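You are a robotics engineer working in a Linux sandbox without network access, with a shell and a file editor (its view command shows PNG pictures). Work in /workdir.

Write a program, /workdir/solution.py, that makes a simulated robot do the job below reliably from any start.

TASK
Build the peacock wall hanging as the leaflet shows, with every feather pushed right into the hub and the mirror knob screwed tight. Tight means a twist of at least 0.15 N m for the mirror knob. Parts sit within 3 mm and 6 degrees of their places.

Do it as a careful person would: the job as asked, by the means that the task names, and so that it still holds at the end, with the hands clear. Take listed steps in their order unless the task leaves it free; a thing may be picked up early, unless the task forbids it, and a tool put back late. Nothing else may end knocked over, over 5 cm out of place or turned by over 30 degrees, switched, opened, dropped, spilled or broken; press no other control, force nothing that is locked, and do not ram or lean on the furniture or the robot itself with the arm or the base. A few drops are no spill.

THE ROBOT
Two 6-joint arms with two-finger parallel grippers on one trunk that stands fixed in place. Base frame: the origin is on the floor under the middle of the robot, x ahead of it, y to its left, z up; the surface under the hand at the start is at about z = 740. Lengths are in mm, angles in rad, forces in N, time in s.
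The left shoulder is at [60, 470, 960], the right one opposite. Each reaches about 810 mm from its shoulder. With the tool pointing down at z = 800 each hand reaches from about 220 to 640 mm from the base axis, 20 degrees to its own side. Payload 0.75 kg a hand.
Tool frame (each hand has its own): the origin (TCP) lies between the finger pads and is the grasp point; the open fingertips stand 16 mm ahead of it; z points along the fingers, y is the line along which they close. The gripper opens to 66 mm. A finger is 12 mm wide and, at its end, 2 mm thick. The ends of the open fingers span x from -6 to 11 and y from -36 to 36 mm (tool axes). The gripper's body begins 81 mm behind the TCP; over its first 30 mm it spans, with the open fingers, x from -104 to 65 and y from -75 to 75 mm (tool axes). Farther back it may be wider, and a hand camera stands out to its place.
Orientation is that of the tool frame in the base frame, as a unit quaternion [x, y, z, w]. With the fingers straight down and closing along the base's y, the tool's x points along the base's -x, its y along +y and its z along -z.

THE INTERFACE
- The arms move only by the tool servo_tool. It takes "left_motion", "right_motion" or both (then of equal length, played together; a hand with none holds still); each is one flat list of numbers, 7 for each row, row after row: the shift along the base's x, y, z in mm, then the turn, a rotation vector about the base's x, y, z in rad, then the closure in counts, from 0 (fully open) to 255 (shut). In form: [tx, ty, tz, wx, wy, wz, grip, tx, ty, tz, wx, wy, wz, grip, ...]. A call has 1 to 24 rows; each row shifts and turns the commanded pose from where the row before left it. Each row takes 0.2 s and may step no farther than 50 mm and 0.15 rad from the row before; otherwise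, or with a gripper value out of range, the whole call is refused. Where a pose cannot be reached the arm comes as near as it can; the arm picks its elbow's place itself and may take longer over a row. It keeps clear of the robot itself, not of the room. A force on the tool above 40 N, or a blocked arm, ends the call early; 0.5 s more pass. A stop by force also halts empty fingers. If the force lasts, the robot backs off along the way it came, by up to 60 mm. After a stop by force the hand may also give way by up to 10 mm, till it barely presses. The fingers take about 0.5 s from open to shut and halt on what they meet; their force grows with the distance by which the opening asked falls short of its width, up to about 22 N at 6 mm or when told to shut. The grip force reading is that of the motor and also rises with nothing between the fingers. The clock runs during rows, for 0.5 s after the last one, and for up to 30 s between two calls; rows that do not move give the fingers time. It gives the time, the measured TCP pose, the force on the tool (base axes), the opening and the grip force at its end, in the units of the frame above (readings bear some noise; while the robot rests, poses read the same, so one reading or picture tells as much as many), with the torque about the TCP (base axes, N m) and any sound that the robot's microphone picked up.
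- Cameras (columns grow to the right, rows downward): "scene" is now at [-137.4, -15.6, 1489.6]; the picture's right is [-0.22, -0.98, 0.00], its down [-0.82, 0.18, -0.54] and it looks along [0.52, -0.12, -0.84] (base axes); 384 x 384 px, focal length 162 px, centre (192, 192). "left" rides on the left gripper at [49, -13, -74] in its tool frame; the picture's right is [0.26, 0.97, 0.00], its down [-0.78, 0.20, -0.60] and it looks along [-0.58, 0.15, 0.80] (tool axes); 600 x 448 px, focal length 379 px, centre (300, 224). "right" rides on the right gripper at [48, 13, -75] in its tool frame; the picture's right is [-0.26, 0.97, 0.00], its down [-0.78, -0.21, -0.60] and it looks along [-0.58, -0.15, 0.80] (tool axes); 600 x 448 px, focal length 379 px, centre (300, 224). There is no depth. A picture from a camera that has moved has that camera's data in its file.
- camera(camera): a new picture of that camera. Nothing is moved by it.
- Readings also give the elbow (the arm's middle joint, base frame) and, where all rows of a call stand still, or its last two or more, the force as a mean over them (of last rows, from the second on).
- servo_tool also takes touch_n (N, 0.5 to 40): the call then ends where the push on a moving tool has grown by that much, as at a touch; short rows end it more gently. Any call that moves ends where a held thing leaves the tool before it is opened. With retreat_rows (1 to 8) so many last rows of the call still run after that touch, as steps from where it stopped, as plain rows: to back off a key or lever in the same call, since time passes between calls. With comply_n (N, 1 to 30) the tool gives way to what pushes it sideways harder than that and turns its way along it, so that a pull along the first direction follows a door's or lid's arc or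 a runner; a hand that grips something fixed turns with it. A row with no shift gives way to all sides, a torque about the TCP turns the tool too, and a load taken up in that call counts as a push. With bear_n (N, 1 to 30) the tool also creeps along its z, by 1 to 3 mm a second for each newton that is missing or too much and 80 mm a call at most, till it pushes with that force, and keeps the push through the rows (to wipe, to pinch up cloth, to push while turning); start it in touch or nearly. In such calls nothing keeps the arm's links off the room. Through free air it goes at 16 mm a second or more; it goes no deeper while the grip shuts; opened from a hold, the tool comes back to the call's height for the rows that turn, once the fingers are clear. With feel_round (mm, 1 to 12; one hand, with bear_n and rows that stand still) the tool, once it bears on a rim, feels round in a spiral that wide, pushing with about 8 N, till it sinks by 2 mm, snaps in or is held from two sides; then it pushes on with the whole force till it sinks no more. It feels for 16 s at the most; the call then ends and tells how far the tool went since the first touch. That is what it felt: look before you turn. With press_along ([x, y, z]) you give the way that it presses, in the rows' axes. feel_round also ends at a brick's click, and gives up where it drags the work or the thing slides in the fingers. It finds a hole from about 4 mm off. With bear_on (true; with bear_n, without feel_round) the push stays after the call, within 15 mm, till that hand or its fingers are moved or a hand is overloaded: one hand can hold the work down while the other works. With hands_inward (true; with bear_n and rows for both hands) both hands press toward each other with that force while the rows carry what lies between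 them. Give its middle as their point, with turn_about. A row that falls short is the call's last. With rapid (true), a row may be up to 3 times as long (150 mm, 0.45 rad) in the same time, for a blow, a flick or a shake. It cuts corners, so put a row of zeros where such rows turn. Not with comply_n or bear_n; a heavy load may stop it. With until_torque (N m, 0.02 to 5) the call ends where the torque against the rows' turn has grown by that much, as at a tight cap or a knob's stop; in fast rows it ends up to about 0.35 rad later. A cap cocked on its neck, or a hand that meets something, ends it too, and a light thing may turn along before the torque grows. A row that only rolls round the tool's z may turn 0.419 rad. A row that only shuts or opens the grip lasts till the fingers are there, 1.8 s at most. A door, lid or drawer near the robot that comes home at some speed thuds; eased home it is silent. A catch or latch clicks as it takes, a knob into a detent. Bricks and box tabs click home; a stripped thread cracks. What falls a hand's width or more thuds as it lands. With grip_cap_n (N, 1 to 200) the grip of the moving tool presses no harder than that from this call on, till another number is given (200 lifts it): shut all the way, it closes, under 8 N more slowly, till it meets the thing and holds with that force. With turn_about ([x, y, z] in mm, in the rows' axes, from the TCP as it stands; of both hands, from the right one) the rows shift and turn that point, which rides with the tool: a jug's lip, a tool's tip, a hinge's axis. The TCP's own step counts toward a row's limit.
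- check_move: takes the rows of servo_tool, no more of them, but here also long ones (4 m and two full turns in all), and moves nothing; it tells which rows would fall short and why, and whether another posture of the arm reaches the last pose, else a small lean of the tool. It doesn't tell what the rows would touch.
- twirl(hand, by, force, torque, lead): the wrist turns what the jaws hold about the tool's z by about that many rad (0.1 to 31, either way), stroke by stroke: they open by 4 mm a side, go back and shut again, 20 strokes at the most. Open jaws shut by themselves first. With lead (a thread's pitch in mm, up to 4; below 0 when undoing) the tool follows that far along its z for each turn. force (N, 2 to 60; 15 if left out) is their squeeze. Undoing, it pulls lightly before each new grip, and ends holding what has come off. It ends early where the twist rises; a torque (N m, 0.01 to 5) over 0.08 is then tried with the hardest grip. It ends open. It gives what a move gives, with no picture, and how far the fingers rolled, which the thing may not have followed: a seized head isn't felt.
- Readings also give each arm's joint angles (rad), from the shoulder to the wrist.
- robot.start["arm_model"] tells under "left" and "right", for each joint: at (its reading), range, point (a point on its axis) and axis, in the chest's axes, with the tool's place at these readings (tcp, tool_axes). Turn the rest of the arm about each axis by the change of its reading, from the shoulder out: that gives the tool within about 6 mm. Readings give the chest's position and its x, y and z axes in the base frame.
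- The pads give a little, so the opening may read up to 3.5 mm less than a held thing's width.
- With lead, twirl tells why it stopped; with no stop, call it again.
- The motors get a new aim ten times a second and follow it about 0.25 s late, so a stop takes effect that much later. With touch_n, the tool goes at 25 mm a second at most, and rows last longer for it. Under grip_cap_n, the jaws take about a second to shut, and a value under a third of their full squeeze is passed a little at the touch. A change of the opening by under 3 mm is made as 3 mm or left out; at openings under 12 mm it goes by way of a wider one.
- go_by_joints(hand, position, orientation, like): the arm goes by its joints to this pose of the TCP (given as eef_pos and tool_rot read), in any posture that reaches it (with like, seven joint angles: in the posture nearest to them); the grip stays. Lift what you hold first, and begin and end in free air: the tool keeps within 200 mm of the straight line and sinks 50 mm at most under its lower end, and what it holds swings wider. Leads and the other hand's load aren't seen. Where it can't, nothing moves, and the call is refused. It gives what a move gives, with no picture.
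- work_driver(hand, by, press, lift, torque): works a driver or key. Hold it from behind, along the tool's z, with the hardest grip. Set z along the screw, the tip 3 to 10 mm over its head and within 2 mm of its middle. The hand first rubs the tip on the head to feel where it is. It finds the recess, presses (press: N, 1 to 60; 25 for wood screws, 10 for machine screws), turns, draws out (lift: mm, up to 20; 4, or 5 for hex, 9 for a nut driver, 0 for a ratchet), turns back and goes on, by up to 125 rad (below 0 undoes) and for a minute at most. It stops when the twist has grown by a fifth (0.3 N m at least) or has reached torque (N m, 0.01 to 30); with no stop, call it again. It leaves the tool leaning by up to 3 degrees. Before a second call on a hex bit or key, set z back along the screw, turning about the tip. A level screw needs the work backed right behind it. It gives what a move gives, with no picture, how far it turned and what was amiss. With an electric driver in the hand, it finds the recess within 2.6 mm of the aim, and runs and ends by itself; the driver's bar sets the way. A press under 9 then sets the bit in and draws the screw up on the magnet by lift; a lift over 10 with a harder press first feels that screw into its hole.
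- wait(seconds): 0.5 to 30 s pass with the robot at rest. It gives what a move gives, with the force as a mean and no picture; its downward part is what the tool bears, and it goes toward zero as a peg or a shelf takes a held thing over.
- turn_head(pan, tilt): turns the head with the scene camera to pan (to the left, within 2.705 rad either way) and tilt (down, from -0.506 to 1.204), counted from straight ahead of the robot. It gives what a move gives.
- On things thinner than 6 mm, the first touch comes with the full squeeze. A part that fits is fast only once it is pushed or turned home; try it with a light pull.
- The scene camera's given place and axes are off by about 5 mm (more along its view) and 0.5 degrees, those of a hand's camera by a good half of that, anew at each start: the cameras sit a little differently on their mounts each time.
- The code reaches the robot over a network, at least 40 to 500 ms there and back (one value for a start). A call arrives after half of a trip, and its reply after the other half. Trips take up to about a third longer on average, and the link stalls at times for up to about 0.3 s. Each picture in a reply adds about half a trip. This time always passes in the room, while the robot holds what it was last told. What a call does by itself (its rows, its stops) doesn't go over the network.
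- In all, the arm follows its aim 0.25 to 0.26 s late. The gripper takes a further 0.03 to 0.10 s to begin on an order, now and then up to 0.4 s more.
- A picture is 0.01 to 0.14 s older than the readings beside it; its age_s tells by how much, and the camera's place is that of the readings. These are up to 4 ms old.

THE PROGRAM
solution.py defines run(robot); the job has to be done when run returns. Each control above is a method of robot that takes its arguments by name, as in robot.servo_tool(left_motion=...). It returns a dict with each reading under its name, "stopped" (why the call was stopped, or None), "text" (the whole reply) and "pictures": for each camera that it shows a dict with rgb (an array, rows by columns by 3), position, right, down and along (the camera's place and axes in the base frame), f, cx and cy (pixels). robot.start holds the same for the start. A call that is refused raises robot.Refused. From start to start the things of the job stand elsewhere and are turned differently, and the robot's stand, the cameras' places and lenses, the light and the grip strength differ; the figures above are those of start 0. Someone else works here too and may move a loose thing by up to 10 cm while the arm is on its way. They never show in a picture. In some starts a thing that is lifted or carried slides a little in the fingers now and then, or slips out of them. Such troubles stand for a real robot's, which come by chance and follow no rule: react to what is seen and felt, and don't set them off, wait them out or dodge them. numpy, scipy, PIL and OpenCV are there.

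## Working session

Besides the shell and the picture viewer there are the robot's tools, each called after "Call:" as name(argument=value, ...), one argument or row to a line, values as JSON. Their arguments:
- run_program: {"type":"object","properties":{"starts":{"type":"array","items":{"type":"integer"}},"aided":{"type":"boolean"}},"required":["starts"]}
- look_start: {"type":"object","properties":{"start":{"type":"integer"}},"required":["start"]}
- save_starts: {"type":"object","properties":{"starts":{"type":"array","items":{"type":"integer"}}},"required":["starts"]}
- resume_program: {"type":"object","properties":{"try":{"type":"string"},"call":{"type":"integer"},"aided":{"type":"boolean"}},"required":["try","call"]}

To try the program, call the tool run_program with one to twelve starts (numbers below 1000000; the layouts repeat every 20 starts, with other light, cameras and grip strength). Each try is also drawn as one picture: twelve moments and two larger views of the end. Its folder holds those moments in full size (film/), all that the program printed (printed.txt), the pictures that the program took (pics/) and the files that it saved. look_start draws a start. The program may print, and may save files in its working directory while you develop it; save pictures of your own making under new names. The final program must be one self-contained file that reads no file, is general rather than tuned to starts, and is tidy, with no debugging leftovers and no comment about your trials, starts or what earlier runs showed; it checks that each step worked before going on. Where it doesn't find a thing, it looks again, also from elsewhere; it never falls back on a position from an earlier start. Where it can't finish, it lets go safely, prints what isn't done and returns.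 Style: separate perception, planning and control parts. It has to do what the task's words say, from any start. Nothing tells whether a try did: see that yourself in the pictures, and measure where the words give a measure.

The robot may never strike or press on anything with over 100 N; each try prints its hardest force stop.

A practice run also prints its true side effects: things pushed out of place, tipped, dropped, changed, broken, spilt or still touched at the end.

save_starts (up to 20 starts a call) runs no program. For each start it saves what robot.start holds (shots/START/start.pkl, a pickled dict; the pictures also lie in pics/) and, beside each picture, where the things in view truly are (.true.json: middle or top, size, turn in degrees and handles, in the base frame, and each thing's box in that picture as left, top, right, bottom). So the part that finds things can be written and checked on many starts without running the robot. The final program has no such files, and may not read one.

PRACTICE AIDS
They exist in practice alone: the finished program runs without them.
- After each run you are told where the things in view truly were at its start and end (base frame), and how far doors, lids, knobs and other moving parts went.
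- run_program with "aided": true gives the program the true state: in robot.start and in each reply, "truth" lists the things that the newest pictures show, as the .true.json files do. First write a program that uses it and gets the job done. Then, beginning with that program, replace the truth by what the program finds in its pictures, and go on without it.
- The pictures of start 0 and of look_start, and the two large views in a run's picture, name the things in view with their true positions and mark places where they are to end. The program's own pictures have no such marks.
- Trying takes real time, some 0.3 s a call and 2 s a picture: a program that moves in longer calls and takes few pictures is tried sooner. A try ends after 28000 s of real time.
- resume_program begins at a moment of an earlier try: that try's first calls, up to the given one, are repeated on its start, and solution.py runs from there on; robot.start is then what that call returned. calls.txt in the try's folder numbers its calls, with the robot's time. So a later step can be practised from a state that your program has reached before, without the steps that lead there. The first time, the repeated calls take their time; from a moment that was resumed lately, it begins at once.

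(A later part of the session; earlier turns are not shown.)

Call:
run_program(
  starts=[41,46,47,48,49,50,52,53,56,59,42,44],
  aided=true,
)

```text
start 41: the program ran to its end; ended at 1411 s after 751 calls; force stops 0; side effects: none; picture: runs/040_start41/film.png
truly, at the start (base frame, mm): peacock board middle [417.0, -65.0, 766.0], turned -177.0 degrees; long feather middle [285.0, 268.0, 750.0], turned -72.0 degrees; short feather middle [288.0, -306.0, 750.0], turned 12.0 degrees; long feather middle [340.0, 286.0, 750.0], turned -72.0 degrees; short feather middle [305.0, -359.0, 750.0], turned 47.0 degrees; long feather middle [396.0, 304.0, 750.0], turned -72.0 degrees; short feather middle [311.0, -415.0, 750.0], turned 12.0 degrees; long feather middle [451.0, 323.0, 750.0], turned -72.0 degrees; short feather middle [323.0, -470.0, 750.0], turned 12.0 degrees; long feather middle [512.0, 367.0, 750.0], turned -66.0 degrees; peacock wing middle [394.0, -359.0, 750.0], turned 31.0 degrees; peacock wing middle [490.0, -320.0, 750.0], turned 155.0 degrees; peacock body middle [492.0, -417.0, 750.0], turned -78.0 degrees; mirror knob middle [392.0, -437.0, 752.0], turned -78.0 degrees; peacock piece tray middle [403.0, -367.0, 746.0], turned -78.0 degrees; long feather tray middle [396.0, 304.0, 746.0], turned -72.0 degrees
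truly, at the end (base frame, mm): peacock board middle [340.0, -10.0, 766.0], turned -178.0 degrees; long feather middle [341.0, -50.0, 755.0], turned -89.0 degrees; short feather middle [319.0, -26.0, 755.0], turned -107.0 degrees; long feather middle [256.0, 16.0, 755.0], turned -167.0 degrees; short feather middle [395.0, 4.0, 755.0], turned -30.0 degrees; long feather middle [286.0, -32.0, 755.0], turned -128.0 degrees; short feather middle [362.0, -25.0, 755.0], turned -69.0 degrees; long feather middle [395.0, -28.0, 755.0], turned -48.0 degrees; short feather middle [284.0, 2.0, 755.0], turned -150.0 degrees; long feather middle [423.0, 23.0, 755.0], turned -9.0 degrees; peacock wing middle [370.0, 53.0, 770.0], turned -178.0 degrees; peacock wing middle [307.0, 51.0, 770.0], turned -178.0 degrees; peacock body middle [338.0, 20.0, 780.0], turned -179.0 degrees; mirror knob middle [338.0, 47.0, 792.0], turned -80.0 degrees; peacock piece tray middle [403.0, -367.0, 746.0], turned -78.0 degrees; long feather tray middle [396.0, 304.0, 746.0], turned -72.0 degrees
 751/182 The peacock is built, and its knob is tight.
{'press short feather': 2, 'alias 46 48': 1, 'alias 43 48': 1, 'enter long feather': 4, 'alias 50 52': 1, 'alias 38 44': 1, 'alias 0 2': 1, 'refit short feather': 1} moves 20 [751, 182] real 2273 cpu 80

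start 46: the program ran to its end; ended at 1347 s after 772 calls; force stops 0; side effects: none; picture: runs/040_start46/film.png
truly, at the start (base frame, mm): peacock board middle [502.0, 119.0, 766.0], turned -164.0 degrees; long feather middle [365.0, 491.0, 750.0], turned -98.0 degrees; short feather middle [403.0, -134.0, 750.0], turned -2.0 degrees; long feather middle [422.0, 483.0, 750.0], turned -98.0 degrees; short feather middle [400.0, -190.0, 750.0], turned -2.0 degrees; long feather middle [479.0, 475.0, 750.0], turned -98.0 degrees; short feather middle [398.0, -246.0, 750.0], turned -2.0 degrees; long feather middle [537.0, 467.0, 750.0], turned -98.0 degrees; short feather middle [396.0, -302.0, 750.0], turned -2.0 degrees; long feather middle [707.0, 431.0, 745.0], turned 45.0 degrees; peacock wing middle [489.0, -127.0, 750.0], turned -64.0 degrees; peacock wing middle [573.0, -210.0, 750.0], turned 80.0 degrees; peacock body middle [573.0, -292.0, 750.0], turned -92.0 degrees; mirror knob middle [471.0, -287.0, 752.0], turned -92.0 degrees; long feather tray middle [479.0, 475.0, 746.0], turned -98.0 degrees; peacock piece tray middle [499.0, -222.0, 746.0], turned -92.0 degrees
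truly, at the end (base frame, mm): peacock board middle [376.0, 42.0, 766.0], turned -154.0 degrees; long feather middle [336.0, 0.0, 755.0], turned -103.0 degrees; short feather middle [363.0, 19.0, 755.0], turned -84.0 degrees; long feather middle [438.0, 106.0, 755.0], turned 15.0 degrees; short feather middle [402.0, 38.0, 755.0], turned -43.0 degrees; long feather middle [393.0, 6.0, 755.0], turned -64.0 degrees; short feather middle [420.0, 78.0, 755.0], turned -5.0 degrees; long feather middle [287.0, 31.0, 755.0], turned -143.0 degrees; short feather middle [321.0, 29.0, 755.0], turned -122.0 degrees; long feather middle [434.0, 48.0, 755.0], turned -24.0 degrees; peacock wing middle [376.0, 112.0, 770.0], turned -154.0 degrees; peacock wing middle [321.0, 84.0, 770.0], turned -154.0 degrees; peacock body middle [361.0, 69.0, 780.0], turned -153.0 degrees; mirror knob middle [351.0, 93.0, 792.0], turned -45.0 degrees; long feather tray middle [479.0, 475.0, 746.0], turned -98.0 degrees; peacock piece tray middle [500.0, -222.0, 746.0], turned -92.0 degrees
 238/077 the seat is out of reach with this grasp
 338/107 the long feather is not where it was
 772/179 The peacock is built, and its knob is tight.
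{'press long feather': 1, 'alias 0 1': 2, 'enter left wing': 1, 'press body': 2} moves 21 [772, 179] real 2299 cpu 99

start 47: the program ran to its end; ended at 1403 s after 774 calls; force stops 0; side effects: none; picture: runs/040_start47/film.png
truly, at the start (base frame, mm): peacock board middle [492.0, -14.0, 766.0], turned 173.0 degrees; long feather middle [370.0, 342.0, 750.0], turned -96.0 degrees; short feather middle [411.0, -282.0, 750.0], turned -3.0 degrees; long feather middle [428.0, 336.0, 750.0], turned -96.0 degrees; short feather middle [408.0, -338.0, 750.0], turned -3.0 degrees; long feather middle [486.0, 330.0, 750.0], turned -96.0 degrees; short feather middle [405.0, -394.0, 750.0], turned -3.0 degrees; long feather middle [543.0, 324.0, 750.0], turned -96.0 degrees; short feather middle [402.0, -450.0, 750.0], turned -3.0 degrees; long feather middle [719.0, 306.0, 745.0], turned -126.0 degrees; peacock wing middle [494.0, -283.0, 750.0], turned 159.0 degrees; peacock wing middle [589.0, -279.0, 750.0], turned -116.0 degrees; peacock body middle [579.0, -443.0, 750.0], turned -93.0 degrees; mirror knob middle [477.0, -436.0, 752.0], turned -93.0 degrees; long feather tray middle [486.0, 330.0, 746.0], turned -96.0 degrees; peacock piece tray middle [507.0, -371.0, 746.0], turned -93.0 degrees
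truly, at the end (base frame, mm): peacock board middle [370.0, -66.0, 766.0], turned -179.0 degrees; long feather middle [286.0, -38.0, 755.0], turned -169.0 degrees; short feather middle [314.0, -55.0, 755.0], turned -148.0 degrees; long feather middle [453.0, -35.0, 755.0], turned -9.0 degrees; long feather middle [425.0, -86.0, 755.0], turned -49.0 degrees; long feather middle [316.0, -88.0, 755.0], turned -128.0 degrees; long feather middle [371.0, -107.0, 755.0], turned -89.0 degrees; peacock wing middle [400.0, -4.0, 770.0], turned -179.0 degrees; peacock wing middle [338.0, -5.0, 770.0], turned -179.0 degrees; peacock body middle [368.0, -36.0, 780.0], turned -180.0 degrees; mirror knob middle [369.0, -9.0, 792.0], turned -160.0 degrees; peacock piece tray middle [507.0, -371.0, 746.0], turned -93.0 degrees; long feather tray middle [486.0, 330.0, 746.0], turned -96.0 degrees
 774/182 The peacock is built, and its knob is tight.
{'press long feather': 1, 'approach': 5, 'alias 0 2': 1} moves 27 [774, 182] real 2285 cpu 101

start 48: the program ran to its end; ended at 1284 s after 724 calls; force stops 0; side effects: none; picture: runs/040_start48/film.png
truly, at the start (base frame, mm): peacock board middle [437.0, 41.0, 766.0], turned -160.0 degrees; long feather middle [328.0, 379.0, 750.0], turned -99.0 degrees; short feather middle [327.0, -179.0, 750.0], turned 1.0 degrees; long feather middle [385.0, 371.0, 750.0], turned -99.0 degrees; short feather middle [328.0, -235.0, 750.0], turned 1.0 degrees; long feather middle [443.0, 362.0, 750.0], turned -99.0 degrees; short feather middle [329.0, -291.0, 750.0], turned 1.0 degrees; long feather middle [500.0, 353.0, 750.0], turned -99.0 degrees; short feather middle [330.0, -347.0, 750.0], turned 1.0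 degrees; long feather middle [557.0, 345.0, 750.0], turned -99.0 degrees; peacock wing middle [426.0, -177.0, 750.0], turned -76.0 degrees; peacock wing middle [527.0, -213.0, 750.0], turned -89.0 degrees; peacock body middle [506.0, -327.0, 750.0], turned -89.0 degrees; mirror knob middle [404.0, -328.0, 752.0], turned -89.0 degrees; peacock piece tray middle [428.0, -261.0, 746.0], turned -89.0 degrees
truly, at the end (base frame, mm): peacock board middle [356.0, 53.0, 766.0], turned -154.0 degrees; long feather middle [266.0, 44.0, 755.0], turned -145.0 degrees; short feather middle [342.0, 29.0, 755.0], turned -85.0 degrees; long feather middle [417.0, 117.0, 755.0], turned 17.0 degrees; short feather middle [383.0, 49.0, 755.0], turned -42.0 degrees; long feather middle [415.0, 59.0, 755.0], turned -23.0 degrees; short feather middle [400.0, 90.0, 755.0], turned -2.0 degrees; long feather middle [373.0, 17.0, 755.0], turned -64.0 degrees; short feather middle [300.0, 40.0, 755.0], turned -125.0 degrees; long feather middle [314.0, 11.0, 755.0], turned -105.0 degrees; peacock wing middle [357.0, 122.0, 770.0], turned -155.0 degrees; peacock wing middle [300.0, 95.0, 770.0], turned -154.0 degrees; peacock body middle [341.0, 80.0, 780.0], turned -154.0 degrees; mirror knob middle [331.0, 104.0, 791.0], turned -103.0 degrees; long feather tray middle [443.0, 362.0, 746.0], turned -99.0 degrees; peacock piece tray middle [429.0, -261.0, 746.0], turned -89.0 degrees
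 724/163 The peacock is built, and its knob is tight.
{'alias 0 1': 2, 'enter left wing': 1, 'press left wing': 2, 'refit long feather': 1} moves 17 [724, 163] real 2289 cpu 76

start 49: the program ran to its end; ended at 1542 s after 801 calls; force stops 0; side effects: none; picture: runs/040_start49/film.png
truly, at the start (base frame, mm): peacock board middle [397.0, -26.0, 766.0], turned 168.0 degrees; long feather middle [276.0, 405.0, 750.0], turned -98.0 degrees; short feather middle [291.0, -228.0, 750.0], turned 169.0 degrees; long feather middle [334.0, 398.0, 750.0], turned -98.0 degrees; short feather middle [282.0, -275.0, 750.0], turned 0.0 degrees; long feather middle [391.0, 390.0, 750.0], turned -98.0 degrees; short feather middle [282.0, -331.0, 750.0], turned 0.0 degrees; long feather middle [449.0, 382.0, 750.0], turned -98.0 degrees; short feather middle [283.0, -387.0, 750.0], turned 0.0 degrees; long feather middle [634.0, 363.0, 745.0], turned -101.0 degrees; peacock wing middle [407.0, -301.0, 750.0], turned 90.0 degrees; peacock wing middle [473.0, -227.0, 750.0], turned 83.0 degrees; peacock body middle [459.0, -369.0, 750.0], turned -90.0 degrees; mirror knob middle [357.0, -368.0, 752.0], turned -90.0 degrees; peacock piece tray middle [382.0, -302.0, 746.0], turned -90.0 degrees; long feather tray middle [391.0, 390.0, 746.0], turned -98.0 degrees
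truly, at the end (base frame, mm): peacock board middle [369.0, 34.0, 766.0], turned 172.0 degrees; long feather middle [312.0, 20.0, 755.0], turned -137.0 degrees; short feather middle [345.0, 20.0, 755.0], turned -118.0 degrees; long feather middle [363.0, -7.0, 755.0], turned -98.0 degrees; short feather middle [388.0, 14.0, 755.0], turned -79.0 degrees; long feather middle [290.0, 74.0, 755.0], turned -178.0 degrees; short feather middle [426.0, 38.0, 755.0], turned -39.0 degrees; long feather middle [456.0, 51.0, 755.0], turned -18.0 degrees; short feather middle [316.0, 54.0, 755.0], turned -158.0 degrees; long feather middle [419.0, 5.0, 755.0], turned -60.0 degrees; peacock wing middle [408.0, 91.0, 770.0], turned 173.0 degrees; peacock wing middle [346.0, 99.0, 770.0], turned 173.0 degrees; peacock body middle [372.0, 64.0, 780.0], turned 172.0 degrees; mirror knob middle [377.0, 90.0, 791.0], turned -86.0 degrees; long feather tray middle [391.0, 390.0, 746.0], turned -98.0 degrees; peacock piece tray middle [382.0, -302.0, 746.0], turned -90.0 degrees
 401/124 the left wing does not go in
 801/195 The peacock is built, and its knob is tight.
{'press long feather': 2, 'approach': 1, 'alias 10 15': 1, 'alias 3 7': 1, 'alias 3 5': 1, 'refit long feather': 2, 'enter left wing': 5, 'refit short feather': 1} moves 20 [801, 195] real 2563 cpu 83

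start 50: the program ran to its end; ended at 1999 s after 963 calls; force stops 0; side effects: none; picture: runs/040_start50/film.png
truly, at the start (base frame, mm): peacock board middle [421.0, -4.0, 766.0], turned 162.0 degrees; long feather middle [299.0, 315.0, 750.0], turned -87.0 degrees; short feather middle [329.0, -242.0, 750.0], turned 167.0 degrees; long feather middle [357.0, 318.0, 750.0], turned -87.0 degrees; short feather middle [341.0, -319.0, 750.0], turned -3.0 degrees; long feather middle [414.0, 321.0, 750.0], turned -87.0 degrees; short feather middle [338.0, -375.0, 750.0], turned -3.0 degrees; long feather middle [472.0, 324.0, 750.0], turned -87.0 degrees; short feather middle [336.0, -431.0, 750.0], turned -3.0 degrees; long feather middle [671.0, 310.0, 745.0], turned -130.0 degrees; peacock wing middle [434.0, -290.0, 750.0], turned -73.0 degrees; peacock wing middle [527.0, -267.0, 750.0], turned 23.0 degrees; peacock body middle [513.0, -422.0, 750.0], turned -93.0 degrees; mirror knob middle [411.0, -417.0, 752.0], turned -93.0 degrees; peacock piece tray middle [440.0, -352.0, 746.0], turned -93.0 degrees; long feather tray middle [414.0, 321.0, 746.0], turned -87.0 degrees
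truly, at the end (base frame, mm): peacock board middle [354.0, 50.0, 766.0], turned 160.0 degrees; long feather middle [296.0, 49.0, 755.0], turned -149.0 degrees; short feather middle [328.0, 42.0, 755.0], turned -130.0 degrees; long feather middle [285.0, 106.0, 755.0], turned 171.0 degrees; long feather middle [339.0, 12.0, 755.0], turned -111.0 degrees; short feather middle [306.0, 81.0, 755.0], turned -169.0 degrees; long feather middle [398.0, 12.0, 755.0], turned -71.0 degrees; peacock wing middle [405.0, 97.0, 770.0], turned 160.0 degrees; peacock wing middle [346.0, 118.0, 770.0], turned 160.0 degrees; peacock body middle [364.0, 79.0, 780.0], turned 160.0 degrees; mirror knob middle [374.0, 103.0, 792.0], turned 74.0 degrees; long feather tray middle [415.0, 324.0, 746.0], turned -87.0 degrees; peacock piece tray middle [440.0, -352.0, 746.0], turned -93.0 degrees
  38/017 the board is not where it was
 207/067 stopped in row 10 (left hand): the held thing left the tool; the c
 600/183 the seat is out of reach with this grasp
 853/208 stopped in row 3 (left hand): the held thing left the tool; the co
 880/212 stopped in row 3 (left hand): the held thing left the tool; the co
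 910/217 stopped in row 3 (left hand): the held thing left the tool; the co
 935/222 stopped in row 3 (left hand): the held thing left the tool; the co
 958/225 Giving up: stopped in row 3 (left hand): the held thing left the t
 963/225 Not done: tightening the knob.
{'alias 0 3': 1, 'approach': 3, 'alias 0 4': 1, 'enter left wing': 4, 'press left wing': 2, 'refit long feather': 1} moves 26 [963, 225] real 2971 cpu 115

start 52: the program ran to its end; ended at 3486 s after 1510 calls; force stops 0; side effects: pc long1 on the floor; picture: runs/040_start52/film.png
truly, at the start (base frame, mm): peacock board middle [510.0, -46.0, 766.0], turned -169.0 degrees; long feather middle [364.0, 259.0, 750.0], turned -86.0 degrees; short feather middle [410.0, -251.0, 750.0], turned 164.0 degrees; long feather middle [422.0, 263.0, 750.0], turned -86.0 degrees; short feather middle [395.0, -316.0, 750.0], turned 158.0 degrees; long feather middle [480.0, 267.0, 750.0], turned -86.0 degrees; short feather middle [406.0, -385.0, 750.0], turned -5.0 degrees; long feather middle [537.0, 271.0, 750.0], turned -86.0 degrees; short feather middle [401.0, -440.0, 750.0], turned -5.0 degrees; long feather middle [736.0, 340.0, 745.0], turned -136.0 degrees; peacock wing middle [477.0, -317.0, 750.0], turned -4.0 degrees; peacock wing middle [602.0, -361.0, 750.0], turned -171.0 degrees; peacock body middle [578.0, -439.0, 750.0], turned -95.0 degrees; peacock piece tray middle [508.0, -365.0, 746.0], turned -95.0 degrees; long feather tray middle [480.0, 267.0, 746.0], turned -86.0 degrees
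truly, at the end (base frame, mm): peacock board middle [376.0, -101.0, 766.0], turned -173.0 degrees; short feather middle [317.0, -98.0, 755.0], turned -143.0 degrees; long feather middle [325.0, -128.0, 755.0], turned -122.0 degrees; long feather middle [433.0, -115.0, 755.0], turned -42.0 degrees; short feather middle [355.0, -123.0, 755.0], turned -103.0 degrees; long feather middle [286.0, -81.0, 755.0], turned -165.0 degrees; long feather middle [381.0, -145.0, 755.0], turned -83.0 degrees; peacock wing middle [477.0, -316.0, 750.0], turned -4.0 degrees; peacock wing middle [602.0, -361.0, 750.0], turned -171.0 degrees; peacock body middle [578.0, -439.0, 750.0], turned -95.0 degrees; mirror knob middle [476.0, -429.0, 752.0], turned -95.0 degrees; peacock piece tray middle [508.0, -365.0, 746.0], turned -95.0 degrees; long feather tray middle [480.0, 267.0, 746.0], turned -86.0 degrees
 805/279 nothing in reach would help
 978/351 nothing in reach would help
1146/420 nothing in reach would help
1342/501 nothing in reach would help
1509/570 Giving up: nothing in reach would help
1510/570 Not done: the long feathers, the wings, the body, the mirror knob,
{'enter long feather': 1, 'press long feather': 1, 'refit long feather': 1, 'approach': 3} moves 25 [1510, 570] real 2829 cpu 407

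start 53: the program ran to its end; ended at 1820 s after 952 calls; force stops 0; side effects: none; picture: runs/040_start53/film.png
truly, at the start (base frame, mm): peacock board middle [379.0, -107.0, 766.0], turned -166.0 degrees; long feather middle [259.0, 271.0, 750.0], turned -98.0 degrees; long feather middle [317.0, 264.0, 750.0], turned -98.0 degrees; short feather middle [292.0, -383.0, 750.0], turned 2.0 degrees; long feather middle [374.0, 256.0, 750.0], turned -98.0 degrees; short feather middle [294.0, -439.0, 750.0], turned 2.0 degrees; long feather middle [432.0, 248.0, 750.0], turned -98.0 degrees; short feather middle [296.0, -495.0, 750.0], turned 2.0 degrees; long feather middle [489.0, 241.0, 750.0], turned -98.0 degrees; peacock wing middle [407.0, -320.0, 750.0], turned 2.0 degrees; peacock wing middle [480.0, -405.0, 750.0], turned -74.0 degrees; peacock body middle [472.0, -472.0, 750.0], turned -88.0 degrees; mirror knob middle [369.0, -475.0, 752.0], turned -88.0 degrees; peacock piece tray middle [393.0, -408.0, 746.0], turned -88.0 degrees; long feather tray middle [374.0, 256.0, 746.0], turned -98.0 degrees
truly, at the end (base frame, mm): peacock board middle [374.0, -73.0, 766.0], turned -164.0 degrees; long feather middle [432.0, -78.0, 755.0], turned -34.0 degrees; long feather middle [328.0, -108.0, 755.0], turned -113.0 degrees; long feather middle [446.0, -22.0, 755.0], turned 5.0 degrees; short feather middle [317.0, -77.0, 755.0], turned -133.0 degrees; long feather middle [285.0, -68.0, 755.0], turned -153.0 degrees; short feather middle [424.0, -46.0, 755.0], turned -15.0 degrees; long feather middle [385.0, -112.0, 755.0], turned -73.0 degrees; peacock wing middle [387.0, -5.0, 770.0], turned -164.0 degrees; peacock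 wing middle [327.0, -22.0, 770.0], turned -164.0 degrees; peacock body middle [364.0, -44.0, 780.0], turned -164.0 degrees; mirror knob middle [358.0, -19.0, 792.0], turned -115.0 degrees; peacock piece tray middle [393.0, -408.0, 746.0], turned -88.0 degrees; long feather tray middle [374.0, 256.0, 746.0], turned -98.0 degrees
 149/051 the long feather is not where it was
 497/148 the board does not show
 635/193 stopped in row 10 (right hand): the held thing left the tool; the 
 952/235 The peacock is built, and its knob is tight.
{'enter long feather': 1, 'approach': 5, 'alias 0 1': 2, 'alias 8 12': 1, 'refit long feather': 1, 'refit body': 1} moves 35 [952, 235] real 2582 cpu 121

start 56: the program ran to its end; ended at 1926 s after 1014 calls; force stops 0; side effects: none; picture: runs/040_start56/film.png
truly, at the start (base frame, mm): peacock board middle [504.0, 96.0, 766.0], turned 170.0 degrees; long feather middle [379.0, 388.0, 750.0], turned -90.0 degrees; short feather middle [395.0, -176.0, 750.0], turned 3.0 degrees; long feather middle [437.0, 388.0, 750.0], turned -90.0 degrees; short feather middle [398.0, -231.0, 750.0], turned 3.0 degrees; long feather middle [495.0, 387.0, 750.0], turned -90.0 degrees; short feather middle [401.0, -287.0, 750.0], turned 3.0 degrees; long feather middle [553.0, 387.0, 750.0], turned -90.0 degrees; short feather middle [405.0, -343.0, 750.0], turned 3.0 degrees; long feather middle [704.0, 461.0, 745.0], turned -130.0 degrees; peacock wing middle [513.0, -243.0, 750.0], turned 122.0 degrees; peacock wing middle [596.0, -201.0, 750.0], turned -87.0 degrees; peacock body middle [580.0, -316.0, 750.0], turned -87.0 degrees; peacock piece tray middle [500.0, -254.0, 746.0], turned -87.0 degrees; long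 feather tray middle [495.0, 387.0, 746.0], turned -90.0 degrees
truly, at the end (base frame, mm): peacock board middle [376.0, 2.0, 766.0], turned 177.0 degrees; long feather middle [293.0, 37.0, 755.0], turned -174.0 degrees; short feather middle [432.0, 13.0, 755.0], turned -32.0 degrees; long feather middle [462.0, 28.0, 755.0], turned -13.0 degrees; short feather middle [354.0, -13.0, 755.0], turned -111.0 degrees; long feather middle [374.0, -38.0, 755.0], turned -93.0 degrees; short feather middle [398.0, -14.0, 755.0], turned -72.0 degrees; long feather middle [321.0, -16.0, 755.0], turned -132.0 degrees; short feather middle [322.0, 17.0, 755.0], turned -151.0 degrees; long feather middle [429.0, -21.0, 755.0], turned -53.0 degrees; peacock wing middle [410.0, 62.0, 770.0], turned 177.0 degrees; peacock wing middle [348.0, 65.0, 770.0], turned 177.0 degrees; peacock body middle [376.0, 32.0, 780.0], turned 178.0 degrees; mirror knob middle [379.0, 59.0, 792.0], turned -98.0 degrees; long feather tray middle [495.0, 387.0, 746.0], turned -90.0 degrees; peacock piece tray middle [500.0, -254.0, 746.0], turned -87.0 degrees
 508/151 the left wing does not go in
1014/247 The peacock is built, and its knob is tight.
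{'approach': 2, 'refit short feather': 5, 'alias 0 2': 1, 'press long feather': 2, 'alias 0 6': 1, 'alias 1 3': 1, 'refit long feather': 4, 'enter left wing': 5} moves 33 [1014, 247] real 2953 cpu 132

start 59: the program ran to its end; ended at 1346 s after 804 calls; force stops 0; side effects: none; picture: runs/040_start59/film.png
truly, at the start (base frame, mm): peacock board middle [496.0, -16.0, 766.0], turned -6.0 degrees; long feather middle [367.0, 312.0, 750.0], turned -87.0 degrees; short feather middle [381.0, -281.0, 750.0], turned 3.0 degrees; long feather middle [425.0, 315.0, 750.0], turned -87.0 degrees; short feather middle [384.0, -340.0, 750.0], turned 162.0 degrees; long feather middle [483.0, 319.0, 750.0], turned -87.0 degrees; short feather middle [387.0, -393.0, 750.0], turned 3.0 degrees; long feather middle [541.0, 322.0, 750.0], turned -87.0 degrees; short feather middle [391.0, -449.0, 750.0], turned 3.0 degrees; long feather middle [742.0, 288.0, 745.0], turned 136.0 degrees; peacock wing middle [494.0, -309.0, 750.0], turned -87.0 degrees; peacock wing middle [584.0, -255.0, 750.0], turned -162.0 degrees; peacock body middle [566.0, -422.0, 750.0], turned -87.0 degrees; mirror knob middle [464.0, -426.0, 752.0], turned -87.0 degrees; peacock piece tray middle [486.0, -359.0, 746.0], turned -87.0 degrees; long feather tray middle [483.0, 318.0, 746.0], turned -87.0 degrees
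truly, at the end (base frame, mm): peacock board middle [362.0, -22.0, 766.0], turned -14.0 degrees; long feather middle [372.0, 18.0, 755.0], turned 76.0 degrees; long feather middle [420.0, -16.0, 755.0], turned 36.0 degrees; long feather middle [315.0, 12.0, 755.0], turned 114.0 degrees; short feather middle [345.0, -2.0, 755.0], turned 95.0 degrees; long feather middle [274.0, -29.0, 755.0], turned 154.0 degrees; short feather middle [306.0, -20.0, 755.0], turned 133.0 degrees; long feather middle [436.0, -71.0, 755.0], turned -4.0 degrees; peacock wing middle [317.0, -74.0, 770.0], turned -14.0 degrees; peacock wing middle [377.0, -89.0, 770.0], turned -14.0 degrees; peacock body middle [356.0, -51.0, 780.0], turned -14.0 degrees; mirror knob middle [348.0, -77.0, 792.0], turned -89.0 degrees; peacock piece tray middle [486.0, -359.0, 746.0], turned -87.0 degrees; long feather tray middle [483.0, 319.0, 746.0], turned -87.0 degrees
 199/059 the short feather is not where it was
 386/120 the board does not show
 804/201 The peacock is built, and its knob is tight.
{'alias 0 1': 2, 'alias 5 7': 1, 'refit long feather': 1} moves 26 [804, 201] real 2109 cpu 103

start 42: the program ran to its end; ended at 1498 s after 829 calls; force stops 0; side effects: none; picture: runs/040_start42/film.png
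truly, at the start (base frame, mm): peacock board middle [412.0, 76.0, 766.0], turned -15.0 degrees; long feather middle [276.0, 454.0, 750.0], turned -103.0 degrees; short feather middle [309.0, -177.0, 750.0], turned -56.0 degrees; long feather middle [333.0, 441.0, 750.0], turned -103.0 degrees; short feather middle [286.0, -234.0, 750.0], turned -7.0 degrees; long feather middle [389.0, 428.0, 750.0], turned -103.0 degrees; short feather middle [279.0, -290.0, 750.0], turned -7.0 degrees; long feather middle [446.0, 415.0, 750.0], turned -103.0 degrees; short feather middle [272.0, -345.0, 750.0], turned -7.0 degrees; long feather middle [502.0, 401.0, 750.0], turned -103.0 degrees; peacock wing middle [400.0, -206.0, 750.0], turned 151.0 degrees; peacock wing middle [488.0, -204.0, 750.0], turned 139.0 degrees; peacock body middle [449.0, -351.0, 750.0], turned -97.0 degrees; mirror knob middle [348.0, -337.0, 752.0], turned -97.0 degrees; peacock piece tray middle [382.0, -274.0, 746.0], turned -97.0 degrees; long feather tray middle [389.0, 428.0, 746.0], turned -103.0 degrees
truly, at the end (base frame, mm): peacock board middle [382.0, 34.0, 766.0], turned -18.0 degrees; long feather middle [293.0, 32.0, 755.0], turned 151.0 degrees; short feather middle [430.0, 5.0, 755.0], turned 13.0 degrees; long feather middle [394.0, 73.0, 755.0], turned 72.0 degrees; short feather middle [408.0, 43.0, 755.0], turned 53.0 degrees; long feather middle [440.0, 36.0, 755.0], turned 31.0 degrees; short feather middle [366.0, 55.0, 755.0], turned 92.0 degrees; long feather middle [337.0, 71.0, 755.0], turned 111.0 degrees; short feather middle [325.0, 39.0, 755.0], turned 131.0 degrees; long feather middle [452.0, -21.0, 755.0], turned -9.0 degrees; peacock wing middle [333.0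, -15.0, 770.0], turned -18.0 degrees; peacock wing middle [392.0, -34.0, 770.0], turned -19.0 degrees; peacock body middle [374.0, 5.0, 780.0], turned -19.0 degrees; mirror knob middle [364.0, -20.0, 792.0], turned -133.0 degrees; long feather tray middle [389.0, 428.0, 746.0], turned -103.0 degrees; peacock piece tray middle [382.0, -274.0, 746.0], turned -97.0 degrees
 829/202 The peacock is built, and its knob is tight.
{'approach': 3, 'alias 0 8': 1, 'alias 0 2': 1, 'refit short feather': 2, 'refit long feather': 3} moves 27 [829, 202] real 2474 cpu 121

start 44: the program ran to its end; ended at 1213 s after 752 calls; force stops 0; side effects: none; picture: runs/040_start44/film.png
truly, at the start (base frame, mm): peacock board middle [428.0, -32.0, 766.0], turned -25.0 degrees; long feather middle [332.0, 273.0, 750.0], turned -81.0 degrees; short feather middle [331.0, -267.0, 750.0], turned -84.0 degrees; long feather middle [389.0, 282.0, 750.0], turned -81.0 degrees; short feather middle [322.0, -326.0, 750.0], turned -5.0 degrees; long feather middle [446.0, 292.0, 750.0], turned -81.0 degrees; short feather middle [317.0, -382.0, 750.0], turned -5.0 degrees; long feather middle [504.0, 301.0, 750.0], turned -81.0 degrees; short feather middle [312.0, -438.0, 750.0], turned -5.0 degrees; long feather middle [561.0, 310.0, 750.0], turned -81.0 degrees; peacock wing middle [423.0, -291.0, 750.0], turned 63.0 degrees; peacock wing middle [519.0, -308.0, 750.0], turned -30.0 degrees; peacock body middle [490.0, -437.0, 750.0], turned -95.0 degrees; mirror knob middle [388.0, -427.0, 752.0], turned -95.0 degrees; peacock piece tray middle [419.0, -363.0, 746.0], turned -95.0 degrees; long feather tray middle [446.0, 292.0, 746.0], turned -81.0 degrees
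truly, at the end (base frame, mm): peacock board middle [385.0, -30.0, 766.0], turned -29.0 degrees; long feather middle [297.0, -14.0, 755.0], turned 140.0 degrees; short feather middle [411.0, -27.0, 755.0], turned 41.0 degrees; long feather middle [405.0, 5.0, 755.0], turned 60.0 degrees; short feather middle [331.0, -13.0, 755.0], turned 120.0 degrees; long feather middle [442.0, -39.0, 755.0], turned 21.0 degrees; short feather middle [373.0, -6.0, 755.0], turned 81.0 degrees; long feather middle [347.0, 15.0, 755.0], turned 100.0 degrees; short feather middle [426.0, -67.0, 755.0], turned 2.0 degrees; long feather middle [443.0, -96.0, 755.0], turned -19.0 degrees; peacock wing middle [327.0, -68.0, 770.0], turned -29.0 degrees; peacock wing middle [381.0, -99.0, 770.0], turned -29.0 degrees; peacock body middle [370.0, -57.0, 780.0], turned -29.0 degrees; peacock piece tray middle [419.0, -363.0, 746.0], turned -95.0 degrees; long feather tray middle [446.0, 291.0, 746.0], turned -81.0 degrees
 752/177 The peacock is built, and its knob is tight.
{'refit short feather': 2, 'alias 0 2': 1, 'approach': 1, 'refit long feather': 1} moves 22 [752, 177] real 2027 cpu 85
```

```bash
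cd /workdir; cat dev/lg.sh; dev/lg.sh 040_start50 820 885 'route|carry' 200 | head -80; sed -n 845,856p runs/040_start50/calls.txt | cut -c1-400
```

```text
#!/bin/bash
# lg.sh run from to [grep -v pattern]
awk -v a=$2 -v b=$3 -F/ '/^ *[0-9]+\/[0-9]+ /{on=($1+0>=a && $1+0<=b)} on' runs/$1/log.txt | grep -Ev "${4:-      fit|    route|    follow|    tray}" | grep -E "^ *[0-9]+/" | sed 's/np.float[0-9]*//g; s/\.0,/,/g; s/\.0\]/]/g; s/ feather/F/g; s/  */ /g' | cut -c1-${5:-170}
 820/208 roll 0.15 twist 0.07 [-4.1, 3.2, -4.7] 25.4 [-0.5 -0.1 -0.2 | 0.0 0.2 -8.3]
 821/208 roll 0.30 twist 0.14 [-0.6, 0.7, -1.9] 25.4 [-0.6 -0.1 -0.2 | 0.1 0.2 -16.4]
 822/208 roll 0.45 twist 0.16 [-4, 3, -2] 25.4 [-1.1 -0.2 -0.3 | 0.1 0.3 -25.4]
 823/208 roll 0.60 twist 0.10 [-3.5, 1.7, -2.1] 25.4 [-1.0 -0.4 -0.0 | 0.2 0.2 -33.9]
 824/208 roll 0.75 twist 0.12 [-3.2, 3, -1.1] 25.1 [-1.2 -0.2 -0.1 | 0.2 0.3 -42.6]
 825/208 roll 0.90 twist 0.11 [-2.9, 3, -3.2] 25.1 [-1.4 -0.1 -0.1 | 0.2 0.3 -51.3]
 826/208 roll 1.05 twist 0.13 [-5.6, 6, -1.7] 25.1 [-1.3 0.1 -0.0 | 0.3 0.3 -59.7]
 827/208 roll 1.20 twist 0.13 [-3.8, 2.7, -0.7] 25.1 [-1.5 0.3 -0.0 | 0.4 0.4 -68.4]
 828/208 roll 1.35 twist 0.10 [-2.8, 3.7, -1.6] 25.1 [-2.0 0.2 -0.1 | 0.4 0.5 -76.7]
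 829/208 roll 1.50 twist 0.08 [-1.2, 0.3, 1.9] 25.1 [-1.7 0.7 -0.6 | 0.4 0.5 -85.8]
 830/208 roll 1.65 twist 0.08 [-0.6, 1, 0.7] 25.1 [-1.7 0.8 -0.6 | 0.4 0.7 -94.4]
 831/208 roll 1.80 twist 0.07 [-3.3, 3.5, -0.2] 25.1 [-1.8 1.1 -0.6 | 0.4 0.7 -103.1]
 832/208 roll 1.95 twist 0.07 [-3.5, 3.4, -1.3] 25.1 [-1.8 1.2 -0.6 | 0.3 0.8 -111.7]
 833/208 roll 2.10 twist 0.11 [-2.1, 1.1, 1.3] 25.1 [-1.4 1.7 -0.6 | 0.3 0.8 -120.3]
 834/208 roll 2.25 twist 0.10 [-0.3, 1.4, 0] 25.1 [-1.3 1.8 -0.6 | 0.2 0.9 -128.8]
 835/208 roll 2.40 twist 0.08 [-0.8, 1.3, 0.3] 25.1 [-1.3 1.9 -0.6 | 0.2 0.8 -137.5]
 836/208 roll 2.55 twist 0.07 [-3.3, 4, 0.7] 25.1 [-1.2 2.0 -0.6 | 0.1 0.8 -145.8]
 837/208 roll 2.70 twist 0.11 [-3.1, 4.7, -0.6] 25.1 [-0.8 2.4 -0.6 | 0.1 0.8 -154.2]
 838/208 roll 2.85 twist 0.11 [-1.1, 1.9, -1.9] 25.1 [-0.6 2.3 -0.7 | -0.0 0.9 -162.8]
 839/208 roll 3.00 twist 0.12 [0.3, 0.4, 0] 25.1 [-0.3 2.4 -0.7 | 0.0 0.9 -171.7]
 840/208 roll 3.15 twist 0.10 [-0.2, 1.7, -1.2] 25.1 [-0.2 2.5 -0.7 | 0.0 -0.8 179.9]
 841/208 roll 3.30 twist 0.07 [0.4, 0.9, -0.8] 25.1 [0.1 2.8 -0.6 | 0.1 -0.7 171.2]
 842/208 roll 3.45 twist 0.10 [-2.7, 5.8, -2.8] 25.1 [0.3 2.6 -0.7 | -0.0 -0.6 162.8]
 843/208 roll 3.60 twist 0.13 [1.9, -1, 0] 25.1 [0.5 2.7 -0.7 | 0.0 -0.6 154]
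 844/208 roll 3.75 twist 0.11 [0.7, -0.9, -0.1] 25.1 [0.8 2.5 -0.7 | -0.1 -0.4 145.6]
 845/208 roll 3.90 twist 0.08 [-1, 2.1, -1.2] 25.1 [1.0 2.3 -0.7 | -0.1 -0.3 137.1]
 846/208 roll 4.05 twist 0.11 [-1.7, 2.6, -1.4] 25.1 [1.2 2.2 -0.8 | -0.1 -0.2 128.4]
 847/208 roll 4.20 twist 0.08 [-1.6, 3.5, 0.3] 25.1 [1.4 2.1 -0.8 | -0.2 -0.3 120]
 848/208 roll 4.35 twist 0.08 [0.7, -1.1, -2.6] 25.4 [2.1 2.1 -0.7 | -0.2 -0.3 111.4]
 849/208 roll 4.50 twist 0.19 [0.7, 0.1, -2.4] 25.4 [2.1 1.7 -0.7 | -0.2 -0.2 102.7]
 850/208 roll 4.65 twist 0.19 [-1.3, 3, -4.6] 25.4 [2.0 1.7 -0.7 | -0.2 -0.2 94.3]
 851/208 roll 4.80 twist 0.13 [1.2, 0.6, -3] 24.6 [4.2 2.0 -0.0 | -0.3 -0.2 85.3]
 852/208 roll 4.95 twist 0.08 [3.9, -1.3, -2.7] 22.7 [6.8 1.0 0.3 | -0.9 -0.3 77.1]
 853/208 STOP stopped in row 3 (left hand): the held thing left the tool; the commanded pose is now the measured one
 853/208 PRINT Setback: stopped in row 3 (left hand): the held thing left the tool; the commanded pose is now the measured one
 859/209 follow board 421 589
 859/209 check shortF 54 59 126
 859/209 review 0 shortF [0.6 -0.3 -0.0 | 0.0 -0.0 0.9] error 1.1
 859/209 check shortF 91 102 126
 859/209 review 1 shortF [0.7 0.0 -0.0 | 0.0 0.0 0.3] error 1.2
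 859/209 check shortF 40 47 126
 859/209 review 2 shortF [-0.1 -0.6 -0.0 | 0.0 0.0 -1] error 1.2
 859/209 check shortF 79 99 126
 859/209 review 3 shortF [-0.2 -0.5 -0.0 | -0.0 0.0 -0.7] error 0.9
 859/209 check longF 137 154 180
 859/209 review 4 longF [0.0 -0.4 -0.0 | 0.0 0.0 1.2] error 0.9
 859/209 check longF 33 46 180
 859/209 check longF 114 130 180
 859/209 review 6 longF [0.6 0.0 -0.0 | 0.0 0.0 -1.6] error 1.8
 859/209 check longF 117 150 180
 859/209 review 7 longF [-0.3 -0.0 -0.0 | 0.0 0.0 -1.3] error 1.2
 859/209 check longF 123 150 180
 859/209 review 8 longF [-0.1 -0.2 -0.0 | -0.0 0.0 -0.9] error 1.2
 859/209 check knob 67 84 84
 859/209 review 12 knob [-0.3 0.0 0.1 | -0.1 -0.0 0] error 0.3
 861/210 follow board 412 563
 861/210 check longF 43 63 180
 863/211 follow board 419 607
 863/211 check longF 109 136 180
 863/211 review 5 longF [-0.5 0.1 -0.0 | 0.0 -0.0 0.1] error 0.2
 867/211 holding [397.5 -69.0 764.6 | -92.0 -112.7 -33.5] [0.1 4.4 0.8 | 0.6 -0.4 0.8] [1.5, 0.5, 2.4]
 869/212 follow board 268 352
 869/212 check knob 58 80 84
 869/212 knob [-0.0 -0.1 0.0 | -0.3 -0.4 -0] board moved [-0.2 0.0 -0.0 | 0.0 0.0 0.1]
 870/212 knob at [-1.9 -1.7 17.3]
 871/212 knob at [-1.7 -1.4 16.8]
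 873/212 roll 0.15 twist 0.13 [-1.2, 2.7, -1.5] 25.9 [-0.2 0.6 0.4 | 0.1 0.1 -8]
 874/212 roll 0.30 twist 0.08 [-5.5, 5, -4.1] 25.1 [-1.0 0.3 0.4 | 0.2 0.1 -17.1]
 875/212 roll 0.45 twist 0.17 [-3.5, 3.9, -3.4] 24.8 [-0.5 0.5 0.7 | 0.2 0.2 -25.3]
 876/212 roll 0.60 twist 0.26 [0.7, -2, -1] 24.8 [-0.9 -0.2 0.7 | 0.1 0.1 -33.5]
 877/212 roll 0.75 twist 0.27 [-0.9, -1, -0.4] 25.1 [-1.5 -1.3 0.9 | -0.1 0.1 -42.1]
 878/212 roll 0.90 twist 0.11 [-3.2, 0.9, -2.4] 23.8 [-4.0 -3.3 0.9 | -0.2 0.1 -51.3]
 879/212 roll 1.05 twist 0.19 [-2.3, 0.4, -0.1] 21.3 [-7.2 -5.6 0.8 | -0.5 0.3 -60.2]
 880/212 STOP stopped in row 3 (left hand): the held thing left the tool; the commanded pose is now the measured one
 880/212 PRINT Setback: stopped in row 3 (left hand): the held thing left the tool; the commanded pose is now the measured one
845 1736.3 s servo_tool
846 1737.8 s servo_tool
847 1739.5 s servo_tool
848 1741.0 s servo_tool
849 1742.5 s servo_tool
850 1744.1 s servo_tool
851 1745.5 s servo_tool
852 1747.1 s servo_tool
853 1749.2 s servo_tool
854 1750.9 s servo_tool
855 1752.0 s go_by_joints
856 1754.3 s servo_tool
```

```bash
cd /workdir && grep -n "MOVE\|PRINT\|RETRY\|release" runs/040_start52/log.txt | cut -c1-190 | head -70
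```

```text
301:  44/019 MOVE left board [505.1 -0.8 750.5 | -0.0 -0.0 -169.1] w6 lean(0 20) cost 2.3 [465.1 -14.2 750.5 | -0.0 -0.0 -169.1] 
310:  57/022 MOVE right board [470.0 -6.7 750.5 | -0.0 -0.0 -164.0] w6 lean(-5 -9) cost 0.4 [420.0 3.3 750.5 | -0.0 -0.0 -164.0] 
320:  71/025 MOVE right board [416.3 1.9 750.6 | -0.0 -0.0 -164.0] w6 lean(0 -0) cost 0.0 [356.3 1.9 750.6 | -0.0 -0.0 -164.0] 
329:  84/028 MOVE left board [355.6 -2.6 750.3 | -0.0 -0.0 -165.0] w6 lean(0 0) cost 0.0 [355.6 17.4 750.3 | -0.0 -0.0 -165.0] 
339:  98/031 MOVE right board [350.7 20.3 750.2 | -0.0 -0.0 -166.6] w6 lean(0 -0) cost 0.0 [360.7 -9.7 750.2 | -0.0 -0.0 -166.6] 
349: 112/034 MOVE left board [355.9 -10.0 750.4 | -0.0 -0.0 -165.9] w6 lean(0 0) cost 0.0 [355.9 10.0 750.4 | -0.0 -0.0 -165.9] 
359: 127/037 MOVE right board [351.0 12.1 750.4 | -0.0 -0.0 -168.1] w6 lean(0 -0) cost 0.0 [371.0 -27.9 750.4 | -0.0 -0.0 -168.1] 
369: 141/040 MOVE right short feather [377.9 -379.8 745.2 | 0.0 0.0 -5.2] w24 lean(0 -0) cost 0.0 seat 1 
418: 164/048 MOVE right short feather [371.4 -436.5 745.4 | 0.0 0.0 -5.1] w24 lean(0 -0) cost 0.2 seat 2 
465: 187/056 MOVE right short feather [426.6 -325.6 745.1 | 0.0 0.0 157.3] w24 lean(0 -0) cost 1.1 seat 3 
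521: 212/064 MOVE right short feather [443.1 -259.8 745.4 | 0.0 0.0 163.7] w7 lean(0 -0) cost 5.8 [405.9 -270.0 745.0 | 0.0 0.0 0.0] 
561: 226/068   release [403.7 -270.3 746.5 | 0.1 0.3 0.2] [-2.1 -0.2 0.9 | 0.1 0.3 0.2]
562: 229/068 MOVE right short feather [403.7 -270.3 745.0 | 0.0 0.0 0.2] w24 lean(0 -0) cost 0.0 seat 0 
619: 254/077 MOVE left long feather [480.8 319.8 745.7 | 0.0 0.0 -86.4] w30 lean(0 -0) cost 0.0 seat 4 
652: 271/083 RETRY enter long feather
662: 279/086 RETRY press long feather
669: 286/088 RETRY refit long feather
670: 286/088 MOVE right long feather [347.2 -37.6 749.6 | -0.0 -0.0 -160.7] w30 lean(0 -0) cost 0.0 seat 7 
721: 312/096 MOVE left long feather [538.2 323.8 744.9 | 0.0 0.0 -86.3] w30 lean(0 -0) cost 0.0 seat 4 
757: 337/104 MOVE left long feather [780.5 374.9 740.1 | -0.0 -0.0 -136.8] w7 lean(-18 24) cost 12.3 [423.8 116.5 740.0 | -0.0 -0.0 -150.0] 
775: 351/108   release [423.8 114.6 742.7 | -0.2 -0.5 -149.9] [0.1 -1.9 2.4 | -0.4 0.0 0.1]
776: 354/108 MOVE right long feather [423.8 114.6 740.0 | -0.0 -0.0 -149.9] w30 lean(-10 -0) cost 0.4 seat 6 
802: 357/109 RETRY approach
803: 357/109 MOVE right long feather [426.3 101.4 738.9 | -0.0 -0.0 -161.2] w30 lean(-10 -0) cost 0.8 seat 6 
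845: 381/117 MOVE left long feather [364.1 312.8 744.7 | 0.0 0.0 -86.3] w30 lean(0 -0) cost 4.3 [363.8 116.5 740.0 | -0.0 -0.0 -150.0] 
869: 395/121   release [364.0 117.3 740.7 | -0.2 0.2 -149.9] [0.4 0.6 0.4 | 0.1 0.2 0.1]
870: 398/121 MOVE right long feather [364.0 117.3 740.0 | -0.0 -0.0 -149.9] w30 lean(0 -0) cost 0.5 seat 5 
891: 401/122 RETRY approach
893: 401/122 MOVE right board [394.7 -15.0 750.9 | -0.0 -0.0 -173.0] w6 lean(0 0) cost 0.0 [374.7 -55.0 750.9 | -0.0 -0.0 -173.0] 
901: 414/125 MOVE left long feather [423.8 315.7 745.3 | 0.0 0.0 -86.3] w30 lean(0 -0) cost 4.0 [400.9 30.0 740.0 | 0.0 0.0 180.0] 
920: 428/129   release [399.5 31.4 738.9 | -0.3 0.6 -180.0] [-1.3 1.2 -1.3 | 0.4 0.2 0.0]
921: 431/129 MOVE right long feather [399.5 31.4 740.0 | -0.0 -0.0 -180.0] w30 lean(0 -0) cost 0.0 seat 5 
969: 456/137 MOVE left long feather [361.2 117.9 739.8 | -0.0 -0.0 -149.6] w30 lean(0 -0) cost 5.3 [287.9 7.0 740.0 | 0.0 0.0 90.0] 
995: 471/141   release [287.1 6.6 740.4 | 0.2 -0.1 89.9] [-0.5 -0.4 0.2 | 0.2 0.1 -0.1]
996: 474/141 MOVE right long feather [287.1 6.6 740.0 | 0.0 0.0 89.9] w30 lean(10 -0) cost 1.3 seat 8 
1013: 477/142 RETRY approach
2379: 805/279 PRINT Setback: nothing in reach would help
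3072: 978/351 PRINT Setback: nothing in reach would help
3752:1146/420 PRINT Setback: nothing in reach would help
4461:1342/501 PRINT Setback: nothing in reach would help
5142:1509/570 PRINT Giving up: nothing in reach would help
5144:1510/570 PRINT Not done: the long feathers, the wings, the body, the mirror knob, tightening the knob.
```

```bash
cd /workdir && cat dev/kt.py; python3 dev/kt.py 040_start41 040_start46 040_start47 040_start48 040_start49 040_start50 040_start53 040_start56 040_start59 040_start42 040_start44 | cut -c1-260
```

```text
import pickle,sys,re
for run in sys.argv[1:]:
    T,S=pickle.load(open(f'runs/{run}/truth.pkl','rb'))
    L=open(f'runs/{run}/log.txt').read().split('\n')
    pics=[int(l.split('/')[1][:3]) for l in L if re.search(r'\d   knob ',l)]
    if not pics: continue
    out=[];last=None
    for n in range(pics[0],pics[-1]+3):
        t=T.get(n,[]); k=[x for x in t if 'knob' in x['name']]; b=[x for x in t if 'board' in x['name']]
        if not k or not b: continue
        y=k[0]['yaw']-b[0]['yaw']
        r=[(float(l.split()[2]),float(l.split()[4])) for l in L if ' roll ' in l and int(l.split('/')[1][:3])==n-1]
        if last is not None: out.append('%.0f(%.0f,%.2f,z%.1f)'%((last-y+20)%360-20,r[-1][0]*57.3 if r else 0,max([x[1] for x in r] or [0]),k[0]['centre'][2]-790))
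        last=y
    print(run,' '.join(out))
040_start41 300(309,0.16,z7.0) 309(309,0.14,z6.0) 312(309,0.16,z5.0) 314(309,0.20,z4.0) 315(309,0.18,z3.0) 317(309,0.20,z2.0) 301(301,0.45,z2.0) 0(0,0.00,z2.0)
040_start46 300(309,0.17,z7.0) 306(309,0.13,z6.0) 313(309,0.14,z5.0) 316(309,0.19,z4.0) 315(309,0.16,z3.0) 315(309,0.15,z2.0) 312(309,0.28,z2.0) 3(17,0.29,z2.0) 0(0,0.00,z2.0)
040_start47 310(309,0.10,z8.0) 324(309,0.10,z7.0) 315(309,0.10,z6.0) 318(309,0.12,z5.0) 316(309,0.14,z4.0) 315(309,0.14,z3.0) 316(309,0.14,z3.0) 315(309,0.13,z2.0) 62(60,0.39,z2.0) 0(0,0.00,z2.0)
040_start48 313(309,0.13,z7.0) 313(309,0.16,z6.0) 316(309,0.17,z5.0) 320(309,0.16,z4.0) 314(309,0.17,z3.0) 317(309,0.17,z2.0) 282(292,0.37,z1.0) 2(9,0.44,z1.0) 0(0,0.00,z1.0)
040_start49 305(309,0.12,z7.0) 305(309,0.14,z6.0) 309(309,0.13,z5.0) 312(309,0.15,z4.0) 315(309,0.17,z3.0) 314(309,0.16,z2.0) 313(309,0.44,z1.0) 0(0,0.00,z1.0)
040_start50 314(309,0.14,z7.0) 314(309,0.15,z6.0) 316(309,0.15,z5.0) 315(309,0.13,z4.0) 316(309,0.16,z3.0) 315(309,0.16,z2.0) 268(284,0.19,z2.0) 0(0,0.00,z2.0) 0(0,0.00,z2.0) 0(0,0.00,z2.0) 0(60,0.27,z2.0) 0(0,0.00,z2.0) 0(0,0.00,z2.0) 0(0,0.00,z2.0) 0(0,0.00,
040_start53 312(309,0.15,z7.0) 314(309,0.14,z6.0) 315(309,0.15,z5.0) 315(309,0.14,z4.0) 316(309,0.15,z3.0) 314(309,0.15,z2.0) 289(309,0.28,z2.0) 2(26,0.33,z2.0) 0(0,0.00,z2.0)
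040_start56 310(309,0.20,z7.0) 296(309,0.18,z6.0) 311(309,0.17,z5.0) 314(309,0.17,z4.0) 316(309,0.18,z3.0) 317(309,0.22,z2.0) 308(309,0.28,z2.0) 9(17,0.40,z2.0) 3(9,0.44,z2.0)
040_start59 308(309,0.17,z7.0) 317(309,0.15,z6.0) 312(309,0.15,z5.0) 314(309,0.14,z4.0) 316(309,0.16,z3.0) 319(309,0.17,z2.0) 282(284,0.46,z2.0) 0(0,0.00,z2.0)
040_start42 292(309,0.14,z7.0) 307(309,0.13,z6.0) 311(309,0.15,z5.0) 313(309,0.17,z4.0) 315(309,0.13,z3.0) 314(309,0.16,z2.0) 311(309,0.14,z2.0) 38(60,0.34,z2.0) 6(34,0.49,z2.0) 0(0,0.00,z2.0)
040_start44 304(309,0.13,z7.0) 307(309,0.16,z6.0) 312(309,0.15,z5.0) 313(309,0.16,z4.0) 314(309,0.13,z3.0) 311(309,0.15,z2.0) 304(301,0.41,z2.0) 0(0,0.00,z2.0)
```

```bash
cd /workdir && dev/lg.sh 040_start52 471 480 'route|  fit|tray' 200 | head -60
```

```text
 471/141 release [287.1 6.6 740.4 | 0.2 -0.1 89.9] [-0.5 -0.4 0.2 | 0.2 0.1 -0.1]
 474/141 MOVE right longF [287.1 6.6 740.0 | 0.0 0.0 89.9] w30 lean(10 -0) cost 1.3 seat 8 
 477/142 follow longF 0 148
 477/142 observe []
 477/142 RETRY approach
```

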